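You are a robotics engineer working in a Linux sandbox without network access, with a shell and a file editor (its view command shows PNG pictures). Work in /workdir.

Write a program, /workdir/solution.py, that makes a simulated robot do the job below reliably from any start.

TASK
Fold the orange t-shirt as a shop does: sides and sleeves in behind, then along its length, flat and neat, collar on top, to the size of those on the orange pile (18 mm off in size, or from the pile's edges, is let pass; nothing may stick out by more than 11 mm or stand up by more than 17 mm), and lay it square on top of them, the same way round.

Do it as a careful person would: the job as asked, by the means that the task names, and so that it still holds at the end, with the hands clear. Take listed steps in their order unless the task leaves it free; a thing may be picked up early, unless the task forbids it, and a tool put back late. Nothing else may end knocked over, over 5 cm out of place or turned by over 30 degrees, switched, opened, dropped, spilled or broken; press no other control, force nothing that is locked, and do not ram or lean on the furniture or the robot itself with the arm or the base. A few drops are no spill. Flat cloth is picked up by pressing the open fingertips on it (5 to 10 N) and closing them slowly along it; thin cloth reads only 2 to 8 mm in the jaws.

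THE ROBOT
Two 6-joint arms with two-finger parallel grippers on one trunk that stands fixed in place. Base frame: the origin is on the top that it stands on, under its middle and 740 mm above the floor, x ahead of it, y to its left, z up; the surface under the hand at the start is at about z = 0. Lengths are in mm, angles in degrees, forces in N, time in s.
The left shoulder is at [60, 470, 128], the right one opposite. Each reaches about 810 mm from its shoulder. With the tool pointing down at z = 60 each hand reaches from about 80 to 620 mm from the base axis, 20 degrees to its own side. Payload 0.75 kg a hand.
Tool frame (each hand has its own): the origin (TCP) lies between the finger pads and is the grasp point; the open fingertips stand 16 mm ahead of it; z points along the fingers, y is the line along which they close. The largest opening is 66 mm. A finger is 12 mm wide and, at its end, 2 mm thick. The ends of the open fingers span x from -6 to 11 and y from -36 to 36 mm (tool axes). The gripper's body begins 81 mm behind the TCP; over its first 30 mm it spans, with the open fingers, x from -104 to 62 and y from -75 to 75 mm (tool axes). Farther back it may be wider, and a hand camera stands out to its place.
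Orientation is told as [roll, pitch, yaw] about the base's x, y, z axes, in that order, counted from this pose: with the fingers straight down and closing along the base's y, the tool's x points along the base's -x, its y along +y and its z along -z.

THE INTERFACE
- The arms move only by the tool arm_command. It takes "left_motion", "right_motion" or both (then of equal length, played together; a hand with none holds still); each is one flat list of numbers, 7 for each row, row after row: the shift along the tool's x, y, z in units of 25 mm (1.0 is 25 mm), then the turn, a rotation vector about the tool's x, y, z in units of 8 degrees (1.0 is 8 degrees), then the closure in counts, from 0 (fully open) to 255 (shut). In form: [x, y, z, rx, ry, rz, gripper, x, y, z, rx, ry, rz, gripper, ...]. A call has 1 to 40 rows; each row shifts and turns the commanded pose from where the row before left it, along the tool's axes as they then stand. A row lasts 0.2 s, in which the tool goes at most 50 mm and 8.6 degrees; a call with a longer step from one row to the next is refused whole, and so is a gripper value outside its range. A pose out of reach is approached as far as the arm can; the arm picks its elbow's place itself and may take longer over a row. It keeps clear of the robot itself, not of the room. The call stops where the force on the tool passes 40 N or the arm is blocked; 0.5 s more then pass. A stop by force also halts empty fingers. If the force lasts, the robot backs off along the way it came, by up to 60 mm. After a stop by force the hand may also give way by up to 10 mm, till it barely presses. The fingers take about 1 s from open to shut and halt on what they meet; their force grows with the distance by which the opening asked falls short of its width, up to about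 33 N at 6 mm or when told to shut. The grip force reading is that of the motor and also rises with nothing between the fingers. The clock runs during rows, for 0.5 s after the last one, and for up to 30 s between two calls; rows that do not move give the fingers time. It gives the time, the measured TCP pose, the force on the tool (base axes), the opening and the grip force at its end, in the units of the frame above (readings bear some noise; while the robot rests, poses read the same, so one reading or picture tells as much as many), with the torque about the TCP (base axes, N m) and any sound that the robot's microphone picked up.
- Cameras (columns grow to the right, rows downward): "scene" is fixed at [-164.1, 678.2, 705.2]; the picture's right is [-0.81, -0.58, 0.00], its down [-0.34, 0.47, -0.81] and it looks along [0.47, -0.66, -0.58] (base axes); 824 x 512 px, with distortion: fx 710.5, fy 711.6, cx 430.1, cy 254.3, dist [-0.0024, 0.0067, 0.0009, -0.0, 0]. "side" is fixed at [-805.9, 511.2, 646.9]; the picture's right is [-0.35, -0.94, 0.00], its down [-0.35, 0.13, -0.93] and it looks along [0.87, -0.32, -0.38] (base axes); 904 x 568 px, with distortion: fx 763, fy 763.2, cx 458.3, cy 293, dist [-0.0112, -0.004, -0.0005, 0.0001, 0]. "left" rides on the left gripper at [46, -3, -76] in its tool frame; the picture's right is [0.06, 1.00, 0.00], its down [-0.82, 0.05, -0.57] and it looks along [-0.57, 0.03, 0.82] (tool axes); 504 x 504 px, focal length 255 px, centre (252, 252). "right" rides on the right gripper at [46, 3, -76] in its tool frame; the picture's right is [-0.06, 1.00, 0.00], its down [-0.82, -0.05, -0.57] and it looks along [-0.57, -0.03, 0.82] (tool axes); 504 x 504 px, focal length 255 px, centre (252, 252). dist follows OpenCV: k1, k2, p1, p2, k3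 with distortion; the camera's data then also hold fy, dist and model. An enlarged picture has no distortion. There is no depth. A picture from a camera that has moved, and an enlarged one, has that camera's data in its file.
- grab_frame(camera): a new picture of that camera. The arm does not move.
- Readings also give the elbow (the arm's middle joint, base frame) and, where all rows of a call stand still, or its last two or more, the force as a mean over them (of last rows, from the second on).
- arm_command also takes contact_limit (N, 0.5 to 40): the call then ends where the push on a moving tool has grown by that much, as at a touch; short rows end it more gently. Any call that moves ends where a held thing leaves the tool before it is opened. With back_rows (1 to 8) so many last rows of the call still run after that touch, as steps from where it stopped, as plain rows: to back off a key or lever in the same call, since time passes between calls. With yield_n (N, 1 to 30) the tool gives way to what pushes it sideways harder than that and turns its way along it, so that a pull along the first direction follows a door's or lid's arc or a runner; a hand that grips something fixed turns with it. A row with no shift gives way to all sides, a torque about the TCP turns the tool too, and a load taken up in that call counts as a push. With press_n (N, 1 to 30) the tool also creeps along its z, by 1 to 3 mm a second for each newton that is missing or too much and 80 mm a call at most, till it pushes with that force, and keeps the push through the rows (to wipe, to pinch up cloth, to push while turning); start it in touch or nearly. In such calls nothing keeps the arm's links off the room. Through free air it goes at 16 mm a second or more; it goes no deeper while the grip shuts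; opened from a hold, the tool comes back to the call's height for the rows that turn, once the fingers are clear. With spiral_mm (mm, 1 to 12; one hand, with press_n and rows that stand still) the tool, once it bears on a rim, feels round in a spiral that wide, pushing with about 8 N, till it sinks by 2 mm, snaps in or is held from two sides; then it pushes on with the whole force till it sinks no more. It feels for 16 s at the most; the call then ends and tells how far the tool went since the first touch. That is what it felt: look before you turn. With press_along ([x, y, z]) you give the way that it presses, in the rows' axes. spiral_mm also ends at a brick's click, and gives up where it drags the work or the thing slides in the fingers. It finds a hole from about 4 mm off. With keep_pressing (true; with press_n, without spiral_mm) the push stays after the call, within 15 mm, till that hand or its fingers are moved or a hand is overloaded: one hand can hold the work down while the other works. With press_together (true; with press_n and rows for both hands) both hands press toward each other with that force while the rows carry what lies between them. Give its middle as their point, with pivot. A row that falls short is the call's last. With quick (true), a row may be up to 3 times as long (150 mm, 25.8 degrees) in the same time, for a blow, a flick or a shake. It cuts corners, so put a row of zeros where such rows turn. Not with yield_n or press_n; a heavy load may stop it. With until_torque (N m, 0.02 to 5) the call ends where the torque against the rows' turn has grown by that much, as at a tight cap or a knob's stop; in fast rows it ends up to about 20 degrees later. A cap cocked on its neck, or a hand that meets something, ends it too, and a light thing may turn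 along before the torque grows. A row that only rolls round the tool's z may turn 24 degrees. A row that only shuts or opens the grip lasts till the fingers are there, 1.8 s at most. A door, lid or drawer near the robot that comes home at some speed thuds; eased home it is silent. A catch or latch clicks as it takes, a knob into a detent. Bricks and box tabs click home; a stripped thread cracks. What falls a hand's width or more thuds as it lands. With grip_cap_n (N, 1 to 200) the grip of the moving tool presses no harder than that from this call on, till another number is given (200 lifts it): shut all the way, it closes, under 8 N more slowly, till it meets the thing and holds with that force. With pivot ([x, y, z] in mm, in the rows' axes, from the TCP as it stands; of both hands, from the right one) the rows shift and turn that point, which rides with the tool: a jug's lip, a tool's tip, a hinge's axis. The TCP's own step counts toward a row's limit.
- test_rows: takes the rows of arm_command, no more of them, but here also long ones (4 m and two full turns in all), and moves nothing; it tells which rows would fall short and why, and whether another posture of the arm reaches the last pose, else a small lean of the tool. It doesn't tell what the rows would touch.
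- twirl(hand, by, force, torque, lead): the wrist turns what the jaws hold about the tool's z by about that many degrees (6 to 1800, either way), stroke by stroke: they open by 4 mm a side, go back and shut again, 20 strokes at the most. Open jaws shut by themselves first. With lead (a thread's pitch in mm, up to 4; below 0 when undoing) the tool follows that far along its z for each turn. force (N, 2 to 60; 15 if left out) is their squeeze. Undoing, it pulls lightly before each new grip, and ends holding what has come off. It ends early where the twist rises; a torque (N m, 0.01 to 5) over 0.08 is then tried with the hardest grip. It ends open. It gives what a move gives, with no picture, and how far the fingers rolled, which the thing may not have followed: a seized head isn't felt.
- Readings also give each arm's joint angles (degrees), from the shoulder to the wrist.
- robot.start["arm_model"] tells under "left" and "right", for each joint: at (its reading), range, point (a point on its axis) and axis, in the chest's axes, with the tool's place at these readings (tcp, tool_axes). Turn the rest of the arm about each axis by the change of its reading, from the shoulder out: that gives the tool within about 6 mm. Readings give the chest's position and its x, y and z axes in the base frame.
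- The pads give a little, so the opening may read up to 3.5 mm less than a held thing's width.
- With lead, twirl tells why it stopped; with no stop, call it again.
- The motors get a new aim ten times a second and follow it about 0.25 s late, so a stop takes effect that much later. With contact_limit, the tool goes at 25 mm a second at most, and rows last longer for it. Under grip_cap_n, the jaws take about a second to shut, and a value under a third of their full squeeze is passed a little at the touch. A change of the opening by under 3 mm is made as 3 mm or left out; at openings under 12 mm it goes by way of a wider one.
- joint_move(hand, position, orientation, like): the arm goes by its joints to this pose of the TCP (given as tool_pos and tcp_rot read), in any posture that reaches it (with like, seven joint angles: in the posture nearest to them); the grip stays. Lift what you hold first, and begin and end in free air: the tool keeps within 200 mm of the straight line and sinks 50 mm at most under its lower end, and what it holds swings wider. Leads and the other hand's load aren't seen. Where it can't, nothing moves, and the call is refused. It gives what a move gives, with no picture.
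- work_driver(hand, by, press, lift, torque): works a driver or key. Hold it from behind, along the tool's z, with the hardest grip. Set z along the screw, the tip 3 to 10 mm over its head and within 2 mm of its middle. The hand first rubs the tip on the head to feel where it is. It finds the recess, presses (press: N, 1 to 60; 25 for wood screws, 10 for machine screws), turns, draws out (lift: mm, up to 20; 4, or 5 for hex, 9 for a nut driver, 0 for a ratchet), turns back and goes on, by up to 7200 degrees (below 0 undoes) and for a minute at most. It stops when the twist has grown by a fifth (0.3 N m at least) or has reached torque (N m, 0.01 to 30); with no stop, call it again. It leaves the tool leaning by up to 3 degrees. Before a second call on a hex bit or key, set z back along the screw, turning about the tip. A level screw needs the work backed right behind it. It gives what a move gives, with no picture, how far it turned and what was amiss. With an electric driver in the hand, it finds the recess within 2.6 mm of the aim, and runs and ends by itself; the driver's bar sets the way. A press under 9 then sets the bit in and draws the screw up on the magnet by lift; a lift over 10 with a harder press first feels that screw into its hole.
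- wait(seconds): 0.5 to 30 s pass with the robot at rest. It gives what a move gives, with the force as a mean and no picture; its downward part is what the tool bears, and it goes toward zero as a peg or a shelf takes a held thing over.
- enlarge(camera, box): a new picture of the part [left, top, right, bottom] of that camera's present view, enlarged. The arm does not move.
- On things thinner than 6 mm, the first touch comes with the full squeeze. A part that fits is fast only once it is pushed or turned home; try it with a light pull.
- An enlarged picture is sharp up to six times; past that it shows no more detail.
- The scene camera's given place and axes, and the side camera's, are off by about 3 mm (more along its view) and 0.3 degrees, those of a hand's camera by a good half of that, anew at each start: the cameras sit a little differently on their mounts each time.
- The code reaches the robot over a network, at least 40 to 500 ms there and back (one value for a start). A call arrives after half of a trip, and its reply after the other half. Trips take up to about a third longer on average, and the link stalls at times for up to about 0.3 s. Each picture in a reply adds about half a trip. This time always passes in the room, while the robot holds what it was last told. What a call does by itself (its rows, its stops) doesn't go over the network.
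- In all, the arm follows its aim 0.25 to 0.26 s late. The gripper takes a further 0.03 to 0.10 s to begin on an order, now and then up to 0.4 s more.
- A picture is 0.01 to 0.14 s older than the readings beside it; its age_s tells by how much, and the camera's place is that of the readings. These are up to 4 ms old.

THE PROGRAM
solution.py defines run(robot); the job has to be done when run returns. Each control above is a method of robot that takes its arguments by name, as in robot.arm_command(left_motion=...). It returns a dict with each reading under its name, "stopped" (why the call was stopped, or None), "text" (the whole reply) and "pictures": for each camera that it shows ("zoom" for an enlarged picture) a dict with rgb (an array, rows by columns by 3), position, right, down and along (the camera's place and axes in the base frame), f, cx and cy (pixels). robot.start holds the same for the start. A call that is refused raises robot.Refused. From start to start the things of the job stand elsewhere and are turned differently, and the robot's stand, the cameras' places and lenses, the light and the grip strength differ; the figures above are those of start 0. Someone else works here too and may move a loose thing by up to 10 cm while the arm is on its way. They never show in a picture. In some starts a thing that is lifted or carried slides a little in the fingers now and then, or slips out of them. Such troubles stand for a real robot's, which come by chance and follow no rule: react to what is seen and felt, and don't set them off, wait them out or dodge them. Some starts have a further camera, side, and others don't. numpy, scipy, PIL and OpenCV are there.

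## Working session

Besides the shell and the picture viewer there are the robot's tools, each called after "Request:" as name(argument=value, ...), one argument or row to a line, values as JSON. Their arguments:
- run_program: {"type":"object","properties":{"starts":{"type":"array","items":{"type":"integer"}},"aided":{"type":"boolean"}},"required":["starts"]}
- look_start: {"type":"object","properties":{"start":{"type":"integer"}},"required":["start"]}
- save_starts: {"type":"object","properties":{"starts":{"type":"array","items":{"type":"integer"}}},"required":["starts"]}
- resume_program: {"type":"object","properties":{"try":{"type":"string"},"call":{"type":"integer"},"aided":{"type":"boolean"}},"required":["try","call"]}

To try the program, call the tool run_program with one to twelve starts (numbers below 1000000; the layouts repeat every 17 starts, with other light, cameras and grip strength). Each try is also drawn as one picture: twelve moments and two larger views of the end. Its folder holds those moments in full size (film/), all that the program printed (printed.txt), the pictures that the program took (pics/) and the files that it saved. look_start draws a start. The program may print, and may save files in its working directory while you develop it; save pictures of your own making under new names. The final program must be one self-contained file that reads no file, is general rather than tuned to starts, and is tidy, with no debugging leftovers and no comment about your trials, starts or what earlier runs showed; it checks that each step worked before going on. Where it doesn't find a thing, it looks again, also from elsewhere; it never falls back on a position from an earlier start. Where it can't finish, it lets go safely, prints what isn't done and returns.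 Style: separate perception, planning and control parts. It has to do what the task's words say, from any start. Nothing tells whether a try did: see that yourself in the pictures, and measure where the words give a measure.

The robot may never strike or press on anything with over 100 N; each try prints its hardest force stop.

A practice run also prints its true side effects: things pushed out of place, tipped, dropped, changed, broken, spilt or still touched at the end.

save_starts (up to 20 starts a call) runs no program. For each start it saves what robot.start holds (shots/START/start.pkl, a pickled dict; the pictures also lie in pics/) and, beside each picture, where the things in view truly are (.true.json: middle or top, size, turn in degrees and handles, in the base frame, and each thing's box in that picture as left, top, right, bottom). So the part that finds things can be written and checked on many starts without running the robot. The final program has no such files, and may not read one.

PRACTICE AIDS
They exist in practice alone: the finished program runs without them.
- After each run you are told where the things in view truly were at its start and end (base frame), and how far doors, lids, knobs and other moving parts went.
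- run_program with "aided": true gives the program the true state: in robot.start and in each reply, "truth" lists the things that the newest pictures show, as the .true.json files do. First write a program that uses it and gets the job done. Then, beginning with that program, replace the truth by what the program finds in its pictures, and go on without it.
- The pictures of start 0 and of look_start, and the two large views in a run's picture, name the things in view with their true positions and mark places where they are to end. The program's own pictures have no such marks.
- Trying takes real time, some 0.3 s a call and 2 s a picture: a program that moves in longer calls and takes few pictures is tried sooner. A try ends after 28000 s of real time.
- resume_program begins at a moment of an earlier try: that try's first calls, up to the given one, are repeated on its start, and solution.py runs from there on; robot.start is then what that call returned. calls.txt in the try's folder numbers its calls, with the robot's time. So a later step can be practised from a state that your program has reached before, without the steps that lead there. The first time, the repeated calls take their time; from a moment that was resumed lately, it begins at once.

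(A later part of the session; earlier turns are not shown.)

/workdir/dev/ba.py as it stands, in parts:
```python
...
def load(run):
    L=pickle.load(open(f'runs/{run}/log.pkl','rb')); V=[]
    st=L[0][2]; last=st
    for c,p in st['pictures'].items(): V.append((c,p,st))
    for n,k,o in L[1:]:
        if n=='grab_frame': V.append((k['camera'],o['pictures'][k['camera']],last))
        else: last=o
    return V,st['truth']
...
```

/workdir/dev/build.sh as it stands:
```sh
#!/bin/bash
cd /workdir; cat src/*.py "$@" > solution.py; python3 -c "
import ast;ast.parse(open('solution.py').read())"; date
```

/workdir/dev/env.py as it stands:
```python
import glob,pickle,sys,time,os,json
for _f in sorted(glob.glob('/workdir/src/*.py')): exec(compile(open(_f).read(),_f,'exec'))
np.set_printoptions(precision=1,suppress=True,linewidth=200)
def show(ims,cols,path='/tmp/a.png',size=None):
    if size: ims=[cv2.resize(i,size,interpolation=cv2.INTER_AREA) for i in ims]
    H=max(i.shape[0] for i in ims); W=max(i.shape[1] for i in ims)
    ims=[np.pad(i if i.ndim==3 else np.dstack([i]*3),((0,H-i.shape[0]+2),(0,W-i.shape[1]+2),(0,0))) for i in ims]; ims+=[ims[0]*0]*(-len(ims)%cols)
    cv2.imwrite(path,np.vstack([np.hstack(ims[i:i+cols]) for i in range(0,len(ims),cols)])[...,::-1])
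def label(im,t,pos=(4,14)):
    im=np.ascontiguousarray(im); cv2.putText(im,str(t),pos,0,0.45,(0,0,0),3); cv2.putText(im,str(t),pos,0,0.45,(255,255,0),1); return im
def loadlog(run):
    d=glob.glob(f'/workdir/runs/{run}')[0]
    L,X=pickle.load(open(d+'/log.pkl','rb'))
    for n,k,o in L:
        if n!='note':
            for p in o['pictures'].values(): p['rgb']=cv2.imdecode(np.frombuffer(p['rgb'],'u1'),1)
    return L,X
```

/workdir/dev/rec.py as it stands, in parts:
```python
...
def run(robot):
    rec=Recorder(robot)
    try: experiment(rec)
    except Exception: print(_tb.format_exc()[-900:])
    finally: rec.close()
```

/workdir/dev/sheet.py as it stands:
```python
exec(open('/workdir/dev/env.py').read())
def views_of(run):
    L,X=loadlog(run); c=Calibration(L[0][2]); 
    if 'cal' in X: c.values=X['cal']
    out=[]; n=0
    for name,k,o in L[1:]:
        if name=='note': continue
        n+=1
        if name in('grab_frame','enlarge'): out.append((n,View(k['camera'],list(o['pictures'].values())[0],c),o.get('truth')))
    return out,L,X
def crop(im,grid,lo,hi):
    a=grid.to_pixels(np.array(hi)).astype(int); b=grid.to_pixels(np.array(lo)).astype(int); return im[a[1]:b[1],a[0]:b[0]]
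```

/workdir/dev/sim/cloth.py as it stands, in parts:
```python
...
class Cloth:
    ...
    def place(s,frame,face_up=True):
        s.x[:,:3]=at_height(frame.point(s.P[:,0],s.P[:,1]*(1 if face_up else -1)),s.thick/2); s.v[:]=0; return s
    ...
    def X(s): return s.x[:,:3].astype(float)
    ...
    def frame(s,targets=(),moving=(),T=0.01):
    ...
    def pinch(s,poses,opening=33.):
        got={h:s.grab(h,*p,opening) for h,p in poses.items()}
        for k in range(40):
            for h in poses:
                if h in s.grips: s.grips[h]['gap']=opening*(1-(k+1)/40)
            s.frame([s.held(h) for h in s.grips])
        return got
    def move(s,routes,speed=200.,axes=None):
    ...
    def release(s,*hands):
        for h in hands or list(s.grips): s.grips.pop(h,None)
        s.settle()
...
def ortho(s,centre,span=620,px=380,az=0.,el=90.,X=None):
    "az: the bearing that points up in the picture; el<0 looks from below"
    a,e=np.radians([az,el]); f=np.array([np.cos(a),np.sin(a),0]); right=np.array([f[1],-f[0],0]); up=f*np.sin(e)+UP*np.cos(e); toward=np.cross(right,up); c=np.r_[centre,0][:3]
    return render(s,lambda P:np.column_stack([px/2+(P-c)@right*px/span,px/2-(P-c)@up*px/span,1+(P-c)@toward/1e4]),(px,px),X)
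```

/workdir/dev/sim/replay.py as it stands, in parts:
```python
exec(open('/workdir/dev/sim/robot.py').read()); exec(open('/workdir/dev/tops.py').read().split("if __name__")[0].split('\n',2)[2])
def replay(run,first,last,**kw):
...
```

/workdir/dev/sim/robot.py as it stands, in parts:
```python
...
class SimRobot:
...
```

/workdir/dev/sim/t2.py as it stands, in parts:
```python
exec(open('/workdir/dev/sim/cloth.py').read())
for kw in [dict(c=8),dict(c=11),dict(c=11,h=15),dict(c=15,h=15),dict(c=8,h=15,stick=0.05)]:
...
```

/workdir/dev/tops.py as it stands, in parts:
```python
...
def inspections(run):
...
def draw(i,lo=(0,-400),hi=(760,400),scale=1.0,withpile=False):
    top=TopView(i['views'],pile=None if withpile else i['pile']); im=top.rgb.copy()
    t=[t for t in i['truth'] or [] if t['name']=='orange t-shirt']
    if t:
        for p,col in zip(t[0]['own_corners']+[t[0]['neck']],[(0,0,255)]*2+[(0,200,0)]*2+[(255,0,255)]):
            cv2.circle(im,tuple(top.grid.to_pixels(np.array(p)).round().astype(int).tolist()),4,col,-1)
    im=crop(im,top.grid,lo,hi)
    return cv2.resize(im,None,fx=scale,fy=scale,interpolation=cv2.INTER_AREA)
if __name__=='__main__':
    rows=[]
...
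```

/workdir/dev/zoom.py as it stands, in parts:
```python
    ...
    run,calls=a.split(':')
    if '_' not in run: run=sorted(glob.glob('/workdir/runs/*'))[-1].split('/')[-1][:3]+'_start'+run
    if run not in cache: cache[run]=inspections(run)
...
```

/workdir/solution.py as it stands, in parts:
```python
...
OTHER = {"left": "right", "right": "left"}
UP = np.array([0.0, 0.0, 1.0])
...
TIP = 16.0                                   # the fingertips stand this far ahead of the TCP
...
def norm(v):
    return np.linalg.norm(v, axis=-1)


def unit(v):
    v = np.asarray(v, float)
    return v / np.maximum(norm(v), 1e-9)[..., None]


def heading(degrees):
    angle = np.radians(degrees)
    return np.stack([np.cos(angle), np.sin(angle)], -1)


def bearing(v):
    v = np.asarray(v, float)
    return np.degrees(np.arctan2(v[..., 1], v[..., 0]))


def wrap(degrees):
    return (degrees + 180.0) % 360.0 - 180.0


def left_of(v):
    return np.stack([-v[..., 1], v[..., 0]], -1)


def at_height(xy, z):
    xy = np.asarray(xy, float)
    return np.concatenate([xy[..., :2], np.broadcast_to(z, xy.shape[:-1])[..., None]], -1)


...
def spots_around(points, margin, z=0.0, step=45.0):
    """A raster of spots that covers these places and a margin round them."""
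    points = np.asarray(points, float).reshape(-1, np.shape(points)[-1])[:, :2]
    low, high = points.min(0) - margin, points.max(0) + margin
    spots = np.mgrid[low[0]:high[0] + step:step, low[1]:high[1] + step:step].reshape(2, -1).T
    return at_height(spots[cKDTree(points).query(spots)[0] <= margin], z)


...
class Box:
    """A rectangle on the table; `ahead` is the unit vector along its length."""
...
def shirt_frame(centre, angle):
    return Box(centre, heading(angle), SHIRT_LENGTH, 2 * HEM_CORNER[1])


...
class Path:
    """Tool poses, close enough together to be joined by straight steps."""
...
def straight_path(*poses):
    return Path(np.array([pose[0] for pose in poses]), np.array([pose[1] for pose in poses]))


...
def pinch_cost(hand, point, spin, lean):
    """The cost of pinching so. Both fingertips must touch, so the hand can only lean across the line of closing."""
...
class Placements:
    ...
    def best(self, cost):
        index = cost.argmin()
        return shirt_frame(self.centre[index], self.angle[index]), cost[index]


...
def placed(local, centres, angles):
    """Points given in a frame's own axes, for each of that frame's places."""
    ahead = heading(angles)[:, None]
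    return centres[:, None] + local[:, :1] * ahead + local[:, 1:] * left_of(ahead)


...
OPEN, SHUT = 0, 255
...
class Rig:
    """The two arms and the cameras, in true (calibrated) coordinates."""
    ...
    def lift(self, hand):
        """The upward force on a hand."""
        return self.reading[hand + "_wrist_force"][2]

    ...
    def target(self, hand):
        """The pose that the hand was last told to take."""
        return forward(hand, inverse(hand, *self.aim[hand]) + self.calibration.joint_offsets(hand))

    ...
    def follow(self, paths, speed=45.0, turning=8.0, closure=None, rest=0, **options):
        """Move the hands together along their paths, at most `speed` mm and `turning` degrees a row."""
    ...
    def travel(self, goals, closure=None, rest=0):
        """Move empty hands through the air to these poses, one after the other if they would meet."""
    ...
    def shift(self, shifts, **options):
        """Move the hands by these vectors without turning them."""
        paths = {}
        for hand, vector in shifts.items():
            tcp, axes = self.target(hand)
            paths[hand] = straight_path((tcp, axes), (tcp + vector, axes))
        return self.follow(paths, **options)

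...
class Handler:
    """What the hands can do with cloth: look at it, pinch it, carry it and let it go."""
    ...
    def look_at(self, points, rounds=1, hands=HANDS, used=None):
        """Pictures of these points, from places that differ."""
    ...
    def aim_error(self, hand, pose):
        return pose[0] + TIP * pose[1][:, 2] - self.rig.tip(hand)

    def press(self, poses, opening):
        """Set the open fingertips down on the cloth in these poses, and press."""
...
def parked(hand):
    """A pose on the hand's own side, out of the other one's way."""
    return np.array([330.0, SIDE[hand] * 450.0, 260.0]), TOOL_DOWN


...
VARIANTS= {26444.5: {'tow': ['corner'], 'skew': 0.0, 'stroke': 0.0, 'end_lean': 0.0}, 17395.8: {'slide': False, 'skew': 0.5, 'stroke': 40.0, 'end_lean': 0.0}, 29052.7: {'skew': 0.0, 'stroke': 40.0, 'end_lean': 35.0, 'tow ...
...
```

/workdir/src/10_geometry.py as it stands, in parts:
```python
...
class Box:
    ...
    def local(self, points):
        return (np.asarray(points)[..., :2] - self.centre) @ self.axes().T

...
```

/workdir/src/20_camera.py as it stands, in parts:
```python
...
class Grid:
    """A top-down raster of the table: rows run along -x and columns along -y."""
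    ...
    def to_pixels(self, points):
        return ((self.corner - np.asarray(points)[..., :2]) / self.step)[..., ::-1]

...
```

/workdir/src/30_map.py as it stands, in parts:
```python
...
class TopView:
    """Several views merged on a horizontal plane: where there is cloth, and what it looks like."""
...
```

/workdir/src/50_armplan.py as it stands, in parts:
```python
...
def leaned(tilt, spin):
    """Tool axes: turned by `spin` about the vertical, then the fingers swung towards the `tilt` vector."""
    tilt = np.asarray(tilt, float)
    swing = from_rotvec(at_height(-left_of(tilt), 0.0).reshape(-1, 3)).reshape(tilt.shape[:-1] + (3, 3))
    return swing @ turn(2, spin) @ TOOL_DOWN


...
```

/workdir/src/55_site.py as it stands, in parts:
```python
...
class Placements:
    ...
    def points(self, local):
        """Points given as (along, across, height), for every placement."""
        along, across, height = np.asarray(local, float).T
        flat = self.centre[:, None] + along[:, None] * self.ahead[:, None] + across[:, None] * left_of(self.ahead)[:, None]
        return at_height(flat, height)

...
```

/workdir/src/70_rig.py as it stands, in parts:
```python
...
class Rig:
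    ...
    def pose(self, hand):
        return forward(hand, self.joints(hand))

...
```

View /tmp/a.png

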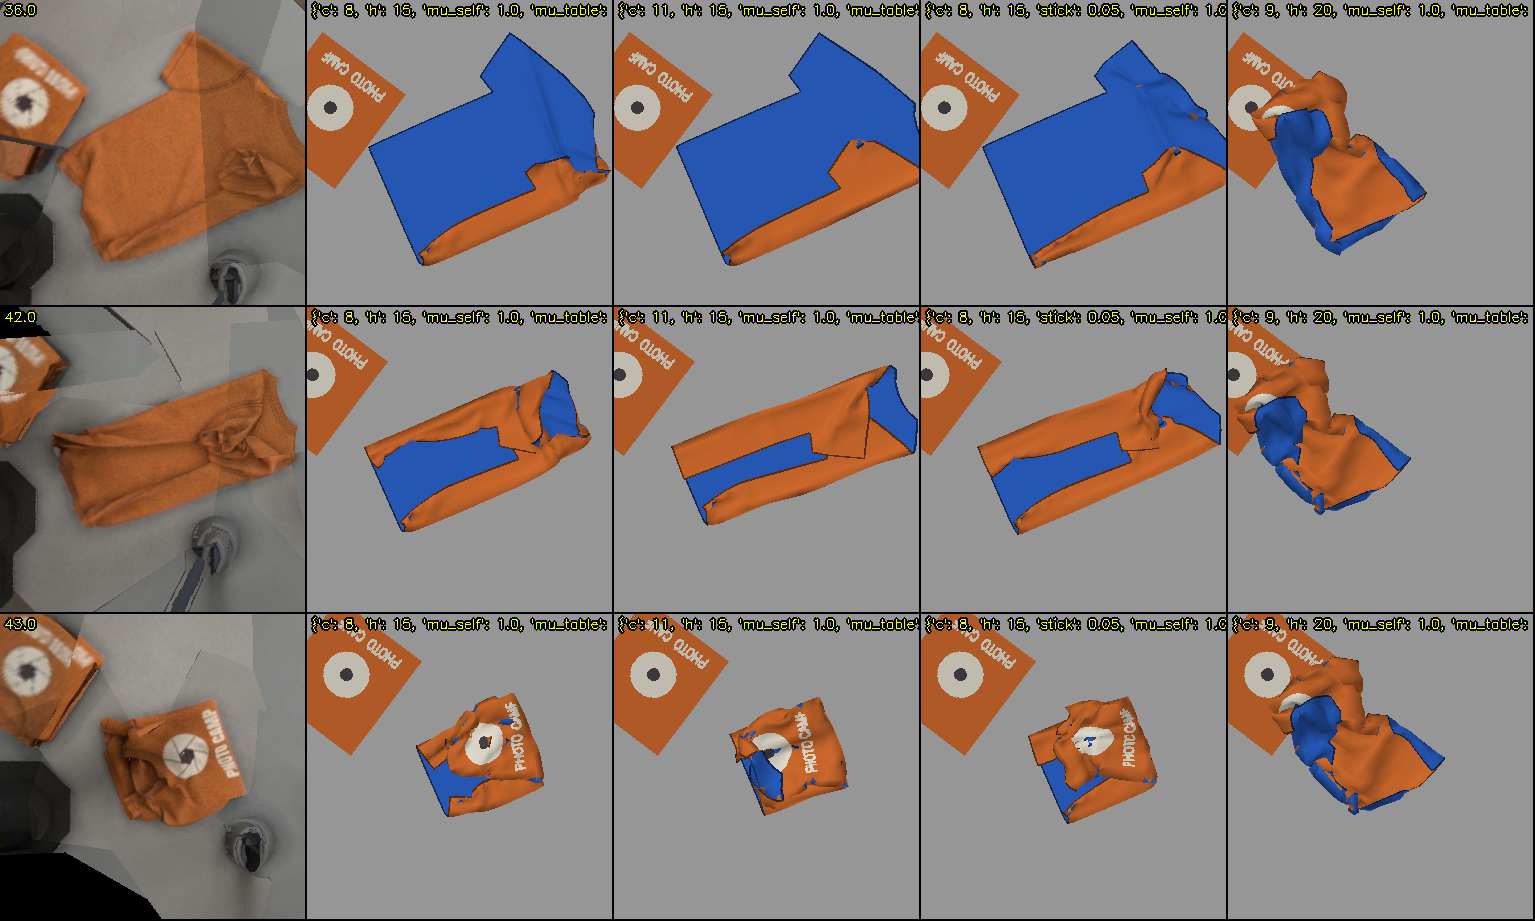

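```bash
cd /workdir/dev/sim; cat > lab.py <<'E'
exec(open('/workdir/dev/sim/cloth.py').read())
import multiprocessing as mp
ENS=[dict(c=11,mu_self=1.,mu_table=.8,thick=2.6),dict(c=9,stick=.04,mu_self=1.,mu_table=.8,thick=2.6),dict(c=14,stick=.03,mu_self=.7,mu_table=.6,thick=2.4),dict(c=11,h=12.5,stick=.06,mu_self=1.2,mu_table=1.,thick=3.)]
def pmap(f,jobs):
    with mp.get_context('fork').Pool(2) as p: return p.map(f,jobs,1)
def down(closing,tilt=(0,0)): return leaned(np.array(tilt,float),closing-90.)
def P3(*a): return np.array(a,float)
def box_of(c,frame=None):
    L=c.X[:,:2] if frame is None else frame.local(c.X); return np.r_[L.min(0),L.max(0)][[0,2,1,3]]
def fmt(*a): return ' '.join(str(np.round(x).astype(int).tolist()).replace(' ','') if isinstance(x,(np.ndarray,float,np.floating)) else str(x) for x in a)
E
cat > t3.py <<'E'
exec(open('/workdir/dev/sim/lab.py').read())
def side_fold(c,s,H,inward,w=108,taut=4,extra=0):
    c.pinch({'left':(P3(205,s*w,0),down(90)),'right':(P3(-232,s*w,0),down(90))})
    c.move({h:[p[0],p[0]+[k*taut,-s*inward,H],p[0]+[k*taut,s*extra,14]] for (h,p),k in zip(c.pose.items(),(1,-1))}); c.release()
def go(kw):
    c=Cloth(**kw); ims=[]
    def shot(): ims.extend([label(ortho(c,[0,0],560,255),fmt(box_of(c),c.X[:,2].max()))])
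    side_fold(c,1,390,400); shot()
    side_fold(c,-1,165,160); shot(); ims.append(ortho(c,[0,0],560,255,el=-90))
    n=c.pinch({'left':(P3(0,80,0),down(0)),'right':(P3(0,-80,0),down(0))})
    c.move({h:[p[0],p[0]+[0,k*2,255],p[0]+[260,k*2,255],p[0]+[230,k*2,235]] for (h,p),k in zip(c.pose.items(),(1,-1))}); ims.append(label(ortho(c,[230,0,120],400,255,30,15),n))
    c.move({h:[p[0],p[0]+[-230,0,-215]] for h,p in c.pose.items()}); c.release()
    ims+=[label(ortho(c,[120,0],340,255),fmt(box_of(c),c.X[:,2].max())),ortho(c,[120,0],340,255,el=-90)]
    return ims
show(sum(pmap(go,ENS),[]),6)
E
time python3 t3.py
```

```text
real	0m15.120s
user	0m28.553s
sys	0m0.101s
```

View /tmp/a.png

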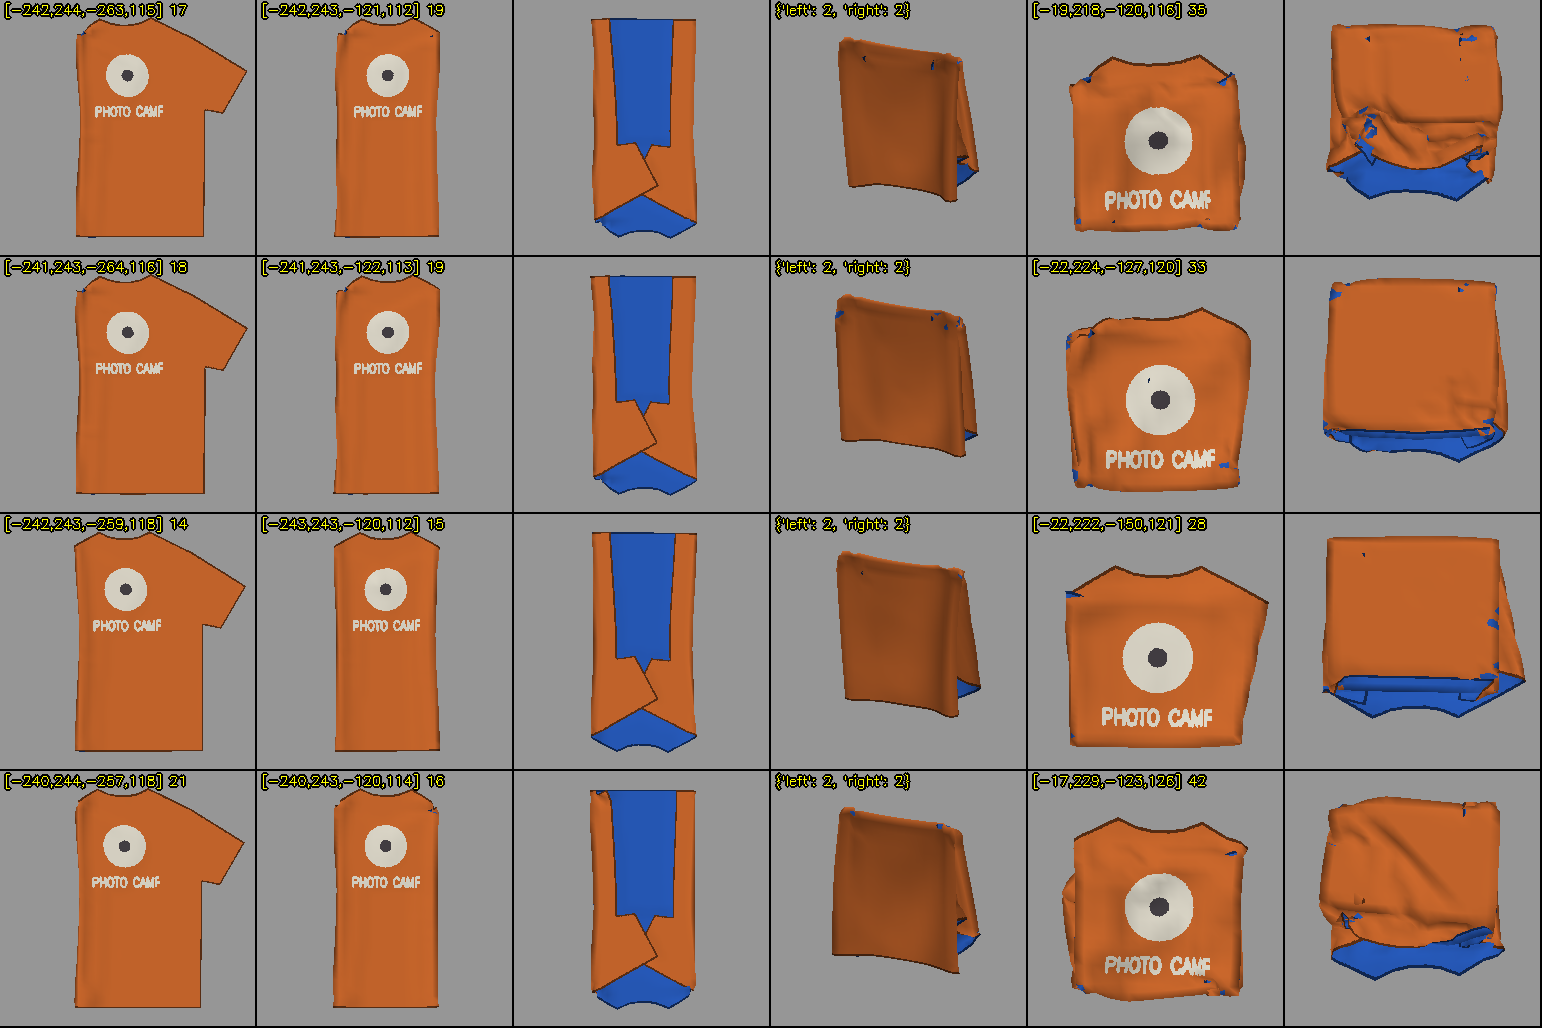

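```bash
cd /workdir/dev/sim; cat >> lab.py <<'E'
def side_fold(c,s,H,inward,w=(96,100),taut=4,extra=0,opening=33.):
    c.pinch({'left':(P3(207,s*w[0],0),down(90)),'right':(P3(-232,s*w[1],0),down(90))},opening)
    c.move({h:[p[0],p[0]+[k*taut,-s*inward,H],p[0]+[k*taut,s*extra,14]] for (h,p),k in zip(c.pose.items(),(1,-1))}); c.release()
def strip(k):
    f=f'/tmp/strip{k}.pkl'
    if not os.path.exists(f):
        c=Cloth(**ENS[k]); side_fold(c,1,390,400); side_fold(c,-1,165,160); pickle.dump(c,open(f,'wb'))
    return pickle.load(open(f,'rb'))
E
cat > t4.py <<'E'
exec(open('/workdir/dev/sim/lab.py').read())
def go(job):
    k,(p0,w,H,d,speed)=job; c=strip(k)
    n=c.pinch({'left':(P3(p0,w,0),down(0)),'right':(P3(p0,-w,0),down(0))})
    c.move({h:[p[0],p[0]+[d,k*2,H],p[0]+[0,k*2,22]] for (h,p),k in zip(c.pose.items(),(1,-1))},speed); c.release()
    return [label(ortho(c,[120,0],320,190),fmt(box_of(c),c.X[:,2].max())),label(ortho(c,[120,0],320,190,el=-90),fmt(job[1]))]
VAR=[(-5,78,215,215,220),(-5,78,235,235,220),(-5,78,255,250,220),(-5,78,245,245,500),(-5,55,235,235,220),(-15,78,220,235,220)]
pmap(strip,range(4)); print([box_of(strip(k)) for k in range(4)])
show(sum(pmap(go,[(k,v) for v in VAR for k in range(4)]),[]),8)
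E
time python3 t4.py
```

```text
[array([-243.5,  243.7, -114.3,  106.2]), array([-243.7,  242.6, -113.9,  106.4]), array([-243.8,  242.9, -108.8,  106. ]), array([-242.6,  245.6, -112.8,  106.8])]
real	0m37.270s
user	1m12.828s
sys	0m0.151s
```

View /tmp/a.png

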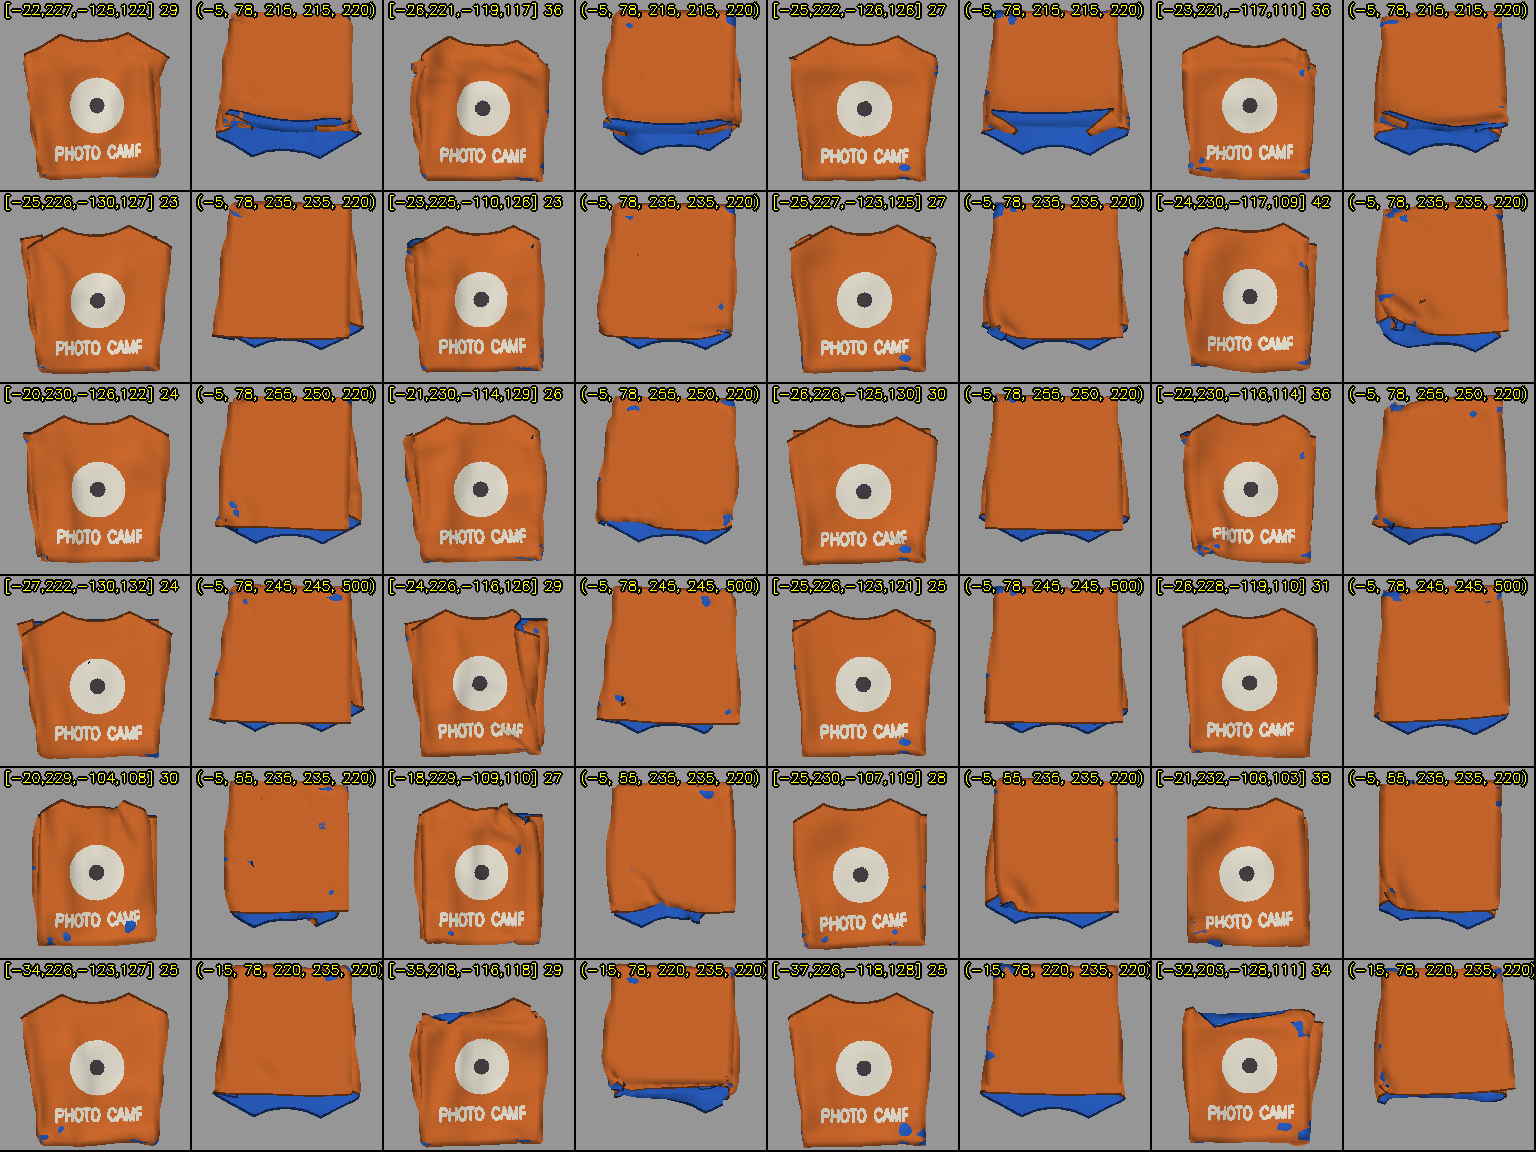

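```bash
cd /workdir; cat > dev/states.py <<'E'
# cache of all real inspections: top views with truth
exec(open('/workdir/dev/tops.py').read().split("if __name__")[0])
def states(run):
    f=f'/tmp/states_{run}.pkl'
    if not os.path.exists(f):
        out=[]
        for i in inspections(run):
            t=[t for t in i['truth'] or [] if t['name']=='orange t-shirt']; top=TopView(i['views'],pile=i['pile']); top.views=top.detail=None
            out.append(dict(run=run,call=i['call'],tag=i['tag'],top=top,pile=i['pile'],truth=t[0] if t else None))
        pickle.dump(out,open(f,'wb'))
    return pickle.load(open(f,'rb'))
def allstates(pat): return [s for r in sorted(glob.glob('/workdir/runs/'+pat)) for s in states(r.split('/')[-1])]
def picture(s,px=255,span=680,marks=()):
    top=s['top']; P=top.grid.points()[top.mask]; c=(P.min(0)+P.max(0))/2; g=Grid(c-span/2,c+span/2,span/(px-1))
    im=cv2.remap(cv2.GaussianBlur(top.rgb,(0,0),0.5),top.grid.to_pixels(g.points()).astype('f4'),None,1)[:px,:px]; im=np.clip(im*(215/np.percentile(top.rgb[top.mask][:,0],70)),0,255).astype('u1')
    pt=lambda p:tuple(g.to_pixels(np.array(p,float)).round().astype(int).tolist())
    if s.get('truth'):
        for p,col in zip(s['truth']['own_corners']+[s['truth']['neck']],[(0,0,255)]*2+[(0,200,0)]*2+[(255,0,255)]): cv2.circle(im,pt(p),3,col,-1)
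    for m,col in marks:
        if np.ndim(m)==1: cv2.circle(im,pt(m),6,col,1)
        else: cv2.polylines(im,[np.array([pt(p) for p in m],np.int32)],True,col,1)
    return label(im,f"{s['run'].replace('_start',':')} {s['call']} {s['tag']}")
E
python3 - <<'E'
exec(open('/workdir/dev/states.py').read())
S=allstates('012*'); print(len(S)); S=[s for s in S if s['tag']=='shake']; print(len(S))
show([picture(s) for s in S[:30]],6)
E
```

```text
171
35
```

View /tmp/a.png

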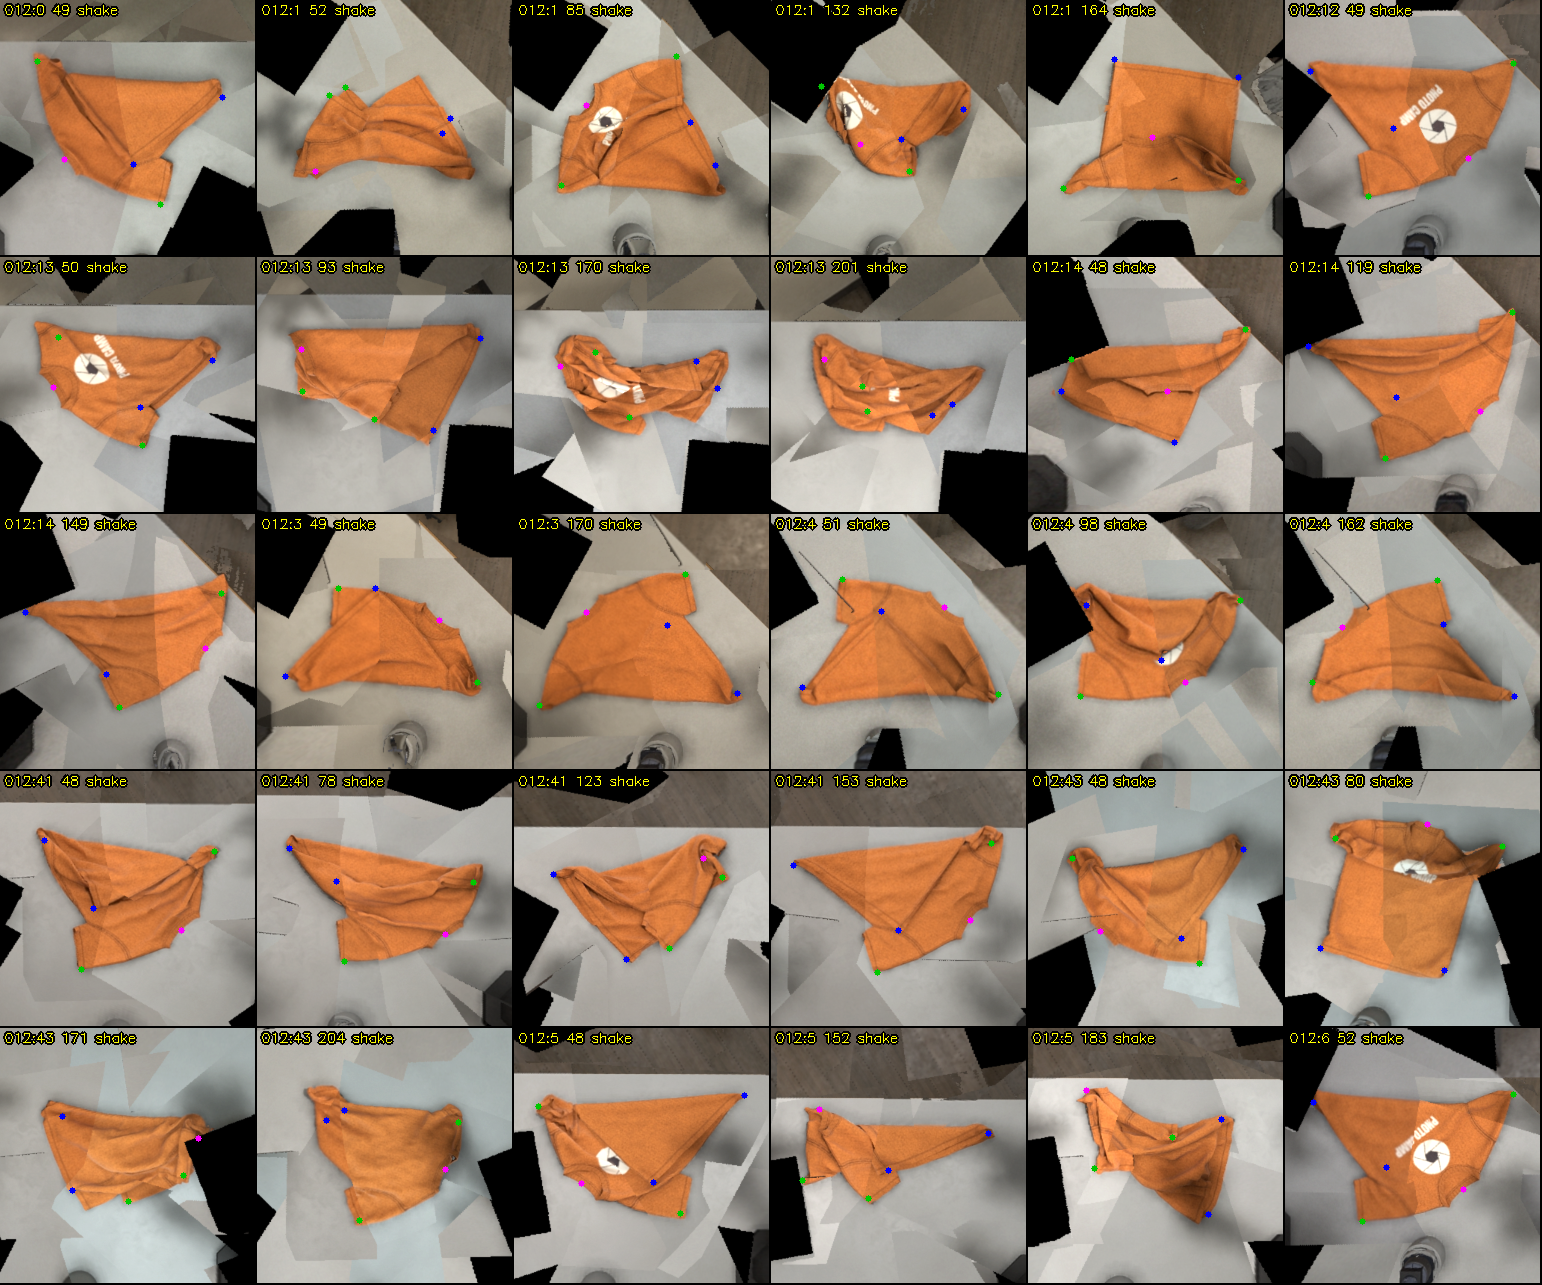

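```bash
cd /workdir; cat dev/variants.py; cat > dev/e7.py <<'E'

def experiment(rec):
    global trace, truth, V
    trace=rec.note; truth=lambda:0
    key=round(float(np.sum(np.array(rec.start['pictures']['scene']['position'])*[1,7,31])),1)
    V=VARIANTS[key]; rig=Rig(rec); rig.calibration.values=np.array(V['cal']); hands=Handler(rig); known={}
    def note(T):
        for t in T or []:
            if t['name'].startswith('folded'): known[t['centre'][2]>20]=Box(np.array(t['centre'][:2]),heading(t['yaw']+90.),244.,215.)
    note(rec.start['truth'])
    def look(hand):
        hands.look_at(spots_around([known[True].centre],150.,30.),hands=[hand]); note(rec.truth)
    def along(box,shift,angle,count=13):
        s=np.linspace(0,1,count); return box.centre+s[:,None]*shift, bearing(box.ahead)+angle*s
    for test in V['tests']:
        hand=test['hand']
        if len(known)<2: look(hand)
        top,low=known[True],known[False]; shift=np.array(test['shift'],float)@top.axes(); angle=test.get('angle',0.)
        if test['kind']=='drag':
            C,A=along(top,shift,angle); tips=at_height(placed(np.array([test.get('grip',(0,0))],float),C,A)[:,0],41.); leans=np.arange(-45,46,3.75); best=(np.inf,)
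            for first in np.arange(0,360,15.):
                spins=first+A-A[0]; c=pinch_cost(hand,tips[:,None],spins[:,None]+0*leans,leans+0*spins[:,None])
                if c.min(1).max()<best[0]: best=c.min(1).max(),spins,ndimage.gaussian_filter1d(leans[c.argmin(1)],1.,mode='nearest')
            if len(best)<2: print('no way',test); continue
            axes=leaned(heading(best[1])*best[2][:,None],best[1]); path=Path(tips-TIP*axes[...,2],axes)
            hands.PRESS=test['press']; f=hands.press({hand:(path.tcp[0],path.axes[0])},66.); depth=rig.target(hand)[0][2]-path.tcp[0,2]
            rig.follow({hand:Path(path.tcp+depth*UP,path.axes)},speed=22.,turning=6.,**({'press_n':test['n']} if test.get('n') else {})); info=(f,rig.lift(hand),hands.aim_error(hand,(path.tcp[-1],path.axes[-1])))
            rig.shift({hand:60*UP},speed=25.)
        else:
            C,A=along(low,shift,angle); f=unit(np.array(test['shift'],float)); r=-86.**2*np.radians(angle)/norm(shift)*left_of(f)
            half=np.array([122.,107.5]); run=(half+np.sign(f)*r)/np.maximum(abs(f),1e-6); k=run.argmin(); contact=r-f*run[k]; n=np.eye(2)[k]*np.sign(f[k])
            if test.get('corner'): n=np.sign(f)/np.sqrt(2); contact=-half*np.sign(f)+33*n
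            tips=at_height(placed((contact-8*n)[None],C,A)[:,0],test['z']); way=A+bearing(n); best=(np.inf,)
            back=tips[0]-at_height(heading(way[0])*30,0.); tips=np.vstack([back,tips]); way=np.r_[way[0],way]
            for flip in(0,180):
                c=pinch_cost(hand,tips*[1,1,0],way+flip,np.full(len(way),test['lean']*(1-flip/90.))).max()
                if c<best[0]: best=c,leaned(heading(way)*test['lean'],way+flip)
            if len(best)<2: print('no way',test); continue
            path=Path(tips-TIP*best[1][...,2],best[1])
            rig.travel({hand:(path.tcp[0]+70*UP,path.axes[0]),OTHER[hand]:parked(OTHER[hand])},closure={hand:OPEN})
            rig.follow({hand:straight_path(rig.target(hand),(path.tcp[0],path.axes[0]))},speed=25.); e=hands.aim_error(hand,(path.tcp[0],path.axes[0]))
            rig.follow({hand:Path(path.tcp+e*UP,path.axes)},speed=test.get('speed',20.),turning=6.); info=(e,contact,hands.aim_error(hand,(path.tcp[-1],path.axes[-1])))
            end=rig.target(hand); out=end[0]-at_height(heading(way[-1])*20,0.); rig.follow({hand:straight_path(end,(out,end[1]),(out+70*UP,end[1]))},speed=25.)
        look(hand)
        moved=[np.r_[top.axes()@(known[k].centre-b.centre),wrap(bearing(known[k].ahead)-bearing(b.ahead))].round().tolist() for k,b in((True,top),(False,low))]
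        print({k:v for k,v in test.items() if k!='hand'},'top/low',moved); trace('test',*info)
E
python3 - <<'E' > /tmp/var.py
exec(open('/workdir/dev/env.py').read())
def D(h,shift,press,n=0,**k): return dict(kind='drag',hand=h,shift=shift,press=press,n=n,**k)
def S(h,shift,lean=30.,z=9.,**k): return dict(kind='push',hand=h,shift=shift,lean=lean,z=z,**k)
L,R='left','right'
T={0:[D(R,(130,20),(3,8),grip=(70,0)),S(R,(-100,0))],13:[D(R,(130,0),(8,16),grip=(70,0)),S(R,(-100,-20),15.)],
 3:[S(L,(0,140)),S(L,(0,-100),15.)],6:[S(L,(60,130)),D(L,(-40,-90),(2,6),n=2)],4:[S(L,(-100,100),corner=True),S(L,(80,-40),20.)],
 12:[S(L,(0,140),angle=25.),S(L,(0,-100),0.,angle=-15.)],14:[D(L,(-50,120),(4,10),n=5,angle=20.),S(L,(0,-90),-15.)],43:[S(R,(50,130),z=14.),S(R,(-30,-90),15.,z=25.)]}
out={}
for s,t in T.items():
    Lg,X=pickle.load(open(f'/workdir/runs/012_start{s}/log.pkl','rb')); key=round(float(np.sum(np.array(Lg[0][2]['pictures']['scene']['position'])*[1,7,31])),1)
    out[key]=dict(cal=X['cal'].round(3).tolist(),tests=t)
print('VARIANTS =',out)
E
dev/build.sh dev/rec.py /tmp/var.py dev/e7.py; cat > /tmp/d.py <<'E'
exec(open('/workdir/dev/sim/robot.py').read())
os.makedirs('/tmp/fk',exist_ok=True); os.chdir('/tmp/fk'); G={}; exec(compile(open('/workdir/solution.py').read(),'solution.py','exec'),G)
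class R(SimRobot):
    def truth(s):
        t=SimRobot.truth(s); return t+[dict(t[1],centre=t[1]['centre'][:2]+[10])]
for n in (0,13,3,6,4,12,14,43):
    st=pickle.load(open(f'/workdir/shots/{n}/start.pkl','rb')); c=Cloth(h=20).place(shirt_frame(np.array([2000.,0]),0.))
    r=R(n%17,c,start=st); r.start['pictures']['scene']['position']=st['pictures']['scene']['position']; print(n,np.round(r.heap if np.ndim(r.heap)==1 else np.mean(r.heap,0))); G['run'](r); print(r.t)
E
python3 /tmp/d.py 2>&1 | cut -c1-170
```

```text
# usage: variants.py "{start: dict}" -> prints the table keyed by the scene camera's place
import sys,pickle,numpy as np
out={}
for s,v in eval(sys.argv[1]).items():
    st=pickle.load(open(f'/workdir/shots/{s}/start.pkl','rb'))
    out[round(float(np.sum(np.array(st['pictures']['scene']['position'])*[1,7,31])),1)]=v
print('VARIANTS=',out)
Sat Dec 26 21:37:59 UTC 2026
0 [161. 112.  30.]
{'kind': 'drag', 'shift': (130, 20), 'press': (3, 8), 'n': 0, 'grip': (70, 0)} top/low [[0.0, 0.0, 0.0], [0.0, 0.0, 0.0]]
{'kind': 'push', 'shift': (-100, 0), 'lean': 30.0, 'z': 9.0} top/low [[-98.0, -0.0, 0.0], [-98.0, -0.0, 0.0]]
real 1
22.6
13 [262.  89.  30.]
{'kind': 'drag', 'shift': (130, 0), 'press': (8, 16), 'n': 0, 'grip': (70, 0)} top/low [[-22.0, -1.0, 4.0], [-22.0, -1.0, 4.0]]
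{'kind': 'push', 'shift': (-100, -20), 'lean': 15.0, 'z': 9.0} top/low [[-90.0, 0.0, -1.0], [-90.0, 0.0, -1.0]]
real 1
22.6
3 [203. 219.  30.]
{'kind': 'push', 'shift': (0, 140), 'lean': 30.0, 'z': 9.0} top/low [[6.0, 136.0, -3.0], [6.0, 136.0, -3.0]]
{'kind': 'push', 'shift': (0, -100), 'lean': 15.0, 'z': 9.0} top/low [[-4.0, -93.0, -4.0], [-4.0, -93.0, -4.0]]
real 1
22.6
6 [170. 101.  30.]
no way {'kind': 'push', 'hand': 'left', 'shift': (60, 130), 'lean': 30.0, 'z': 9.0}
{'kind': 'drag', 'shift': (-40, -90), 'press': (2, 6), 'n': 2} top/low [[0.0, 0.0, 0.0], [0.0, 0.0, 0.0]]
real 0
11.9
4 [194. 106.  30.]
{'kind': 'push', 'shift': (-100, 100), 'lean': 30.0, 'z': 9.0, 'corner': True} top/low [[-98.0, 91.0, 7.0], [-98.0, 91.0, 7.0]]
no way {'kind': 'push', 'hand': 'left', 'shift': (80, -40), 'lean': 20.0, 'z': 9.0}
real 1
11.1
12 [251.  93.  30.]
{'kind': 'push', 'shift': (0, 140), 'lean': 30.0, 'z': 9.0, 'angle': 25.0} top/low [[-19.0, 131.0, 20.0], [-19.0, 131.0, 20.0]]
{'kind': 'push', 'shift': (0, -100), 'lean': 0.0, 'z': 9.0, 'angle': -15.0} top/low [[-19.0, -88.0, -20.0], [-19.0, -88.0, -20.0]]
real 1
23.000000000000007
14 [196. 163.  30.]
{'kind': 'drag', 'shift': (-50, 120), 'press': (4, 10), 'n': 5, 'angle': 20.0} top/low [[0.0, 0.0, 0.0], [0.0, 0.0, 0.0]]
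{'kind': 'push', 'shift': (0, -90), 'lean': -15.0, 'z': 9.0} top/low [[-3.0, -92.0, -1.0], [-3.0, -92.0, -1.0]]
real 1
23.0
43 [ 350. -129.   30.]
{'kind': 'push', 'shift': (50, 130), 'lean': 30.0, 'z': 14.0} top/low [[-2.0, 123.0, 3.0], [-2.0, 123.0, 3.0]]
{'kind': 'push', 'shift': (-30, -90), 'lean': 15.0, 'z': 25.0} top/low [[1.0, -85.0, 3.0], [1.0, -85.0, 3.0]]
real 1
23.000000000000004
```

```bash
cd /workdir; python3 - <<'E' > /tmp/var.py
exec(open('/workdir/dev/env.py').read())
def D(h,shift,press,n=0,**k): return dict(kind='drag',hand=h,shift=shift,press=press,n=n,**k)
def S(h,shift,lean=30.,z=9.,**k): return dict(kind='push',hand=h,shift=shift,lean=lean,z=z,**k)
L,R='left','right'
T={0:[D(R,(130,20),(3,8),grip=(70,0)),S(R,(-80,0))],13:[D(R,(130,0),(8,16),grip=(70,0)),S(R,(-80,-20),15.)],
 3:[S(L,(0,140)),S(L,(0,-100),15.)],6:[S(L,(55,120),5.),D(L,(-40,-90),(2,6),n=2)],4:[S(L,(-100,100),corner=True),S(L,(-30,-90),10.)],
 12:[S(L,(0,120),angle=22.),S(L,(0,-100),0.,angle=-15.)],14:[D(L,(-50,120),(4,10),n=5,angle=20.),S(L,(0,-90),-15.)],43:[S(R,(45,110),z=14.),S(R,(-30,-90),15.,z=25.)]}
out={}
for s,t in T.items():
    Lg,X=pickle.load(open(f'/workdir/runs/012_start{s}/log.pkl','rb')); key=round(float(np.sum(np.array(Lg[0][2]['pictures']['scene']['position'])*[1,7,31])),1)
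    out[key]=dict(cal=X['cal'].round(3).tolist(),tests=t)
print('VARIANTS =',out)
E
dev/build.sh dev/rec.py /tmp/var.py dev/e7.py; python3 /tmp/d.py 2>&1 | grep -v "^{\|^real" | cut -c1-170
```

```text
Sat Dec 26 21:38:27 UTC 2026
0 [161. 112.  30.]
22.400000000000002
13 [262.  89.  30.]
22.400000000000006
3 [203. 219.  30.]
22.6
6 [170. 101.  30.]
23.400000000000006
4 [194. 106.  30.]
24.0
12 [251.  93.  30.]
22.6
14 [196. 163.  30.]
23.0
43 [ 350. -129.   30.]
22.8
```

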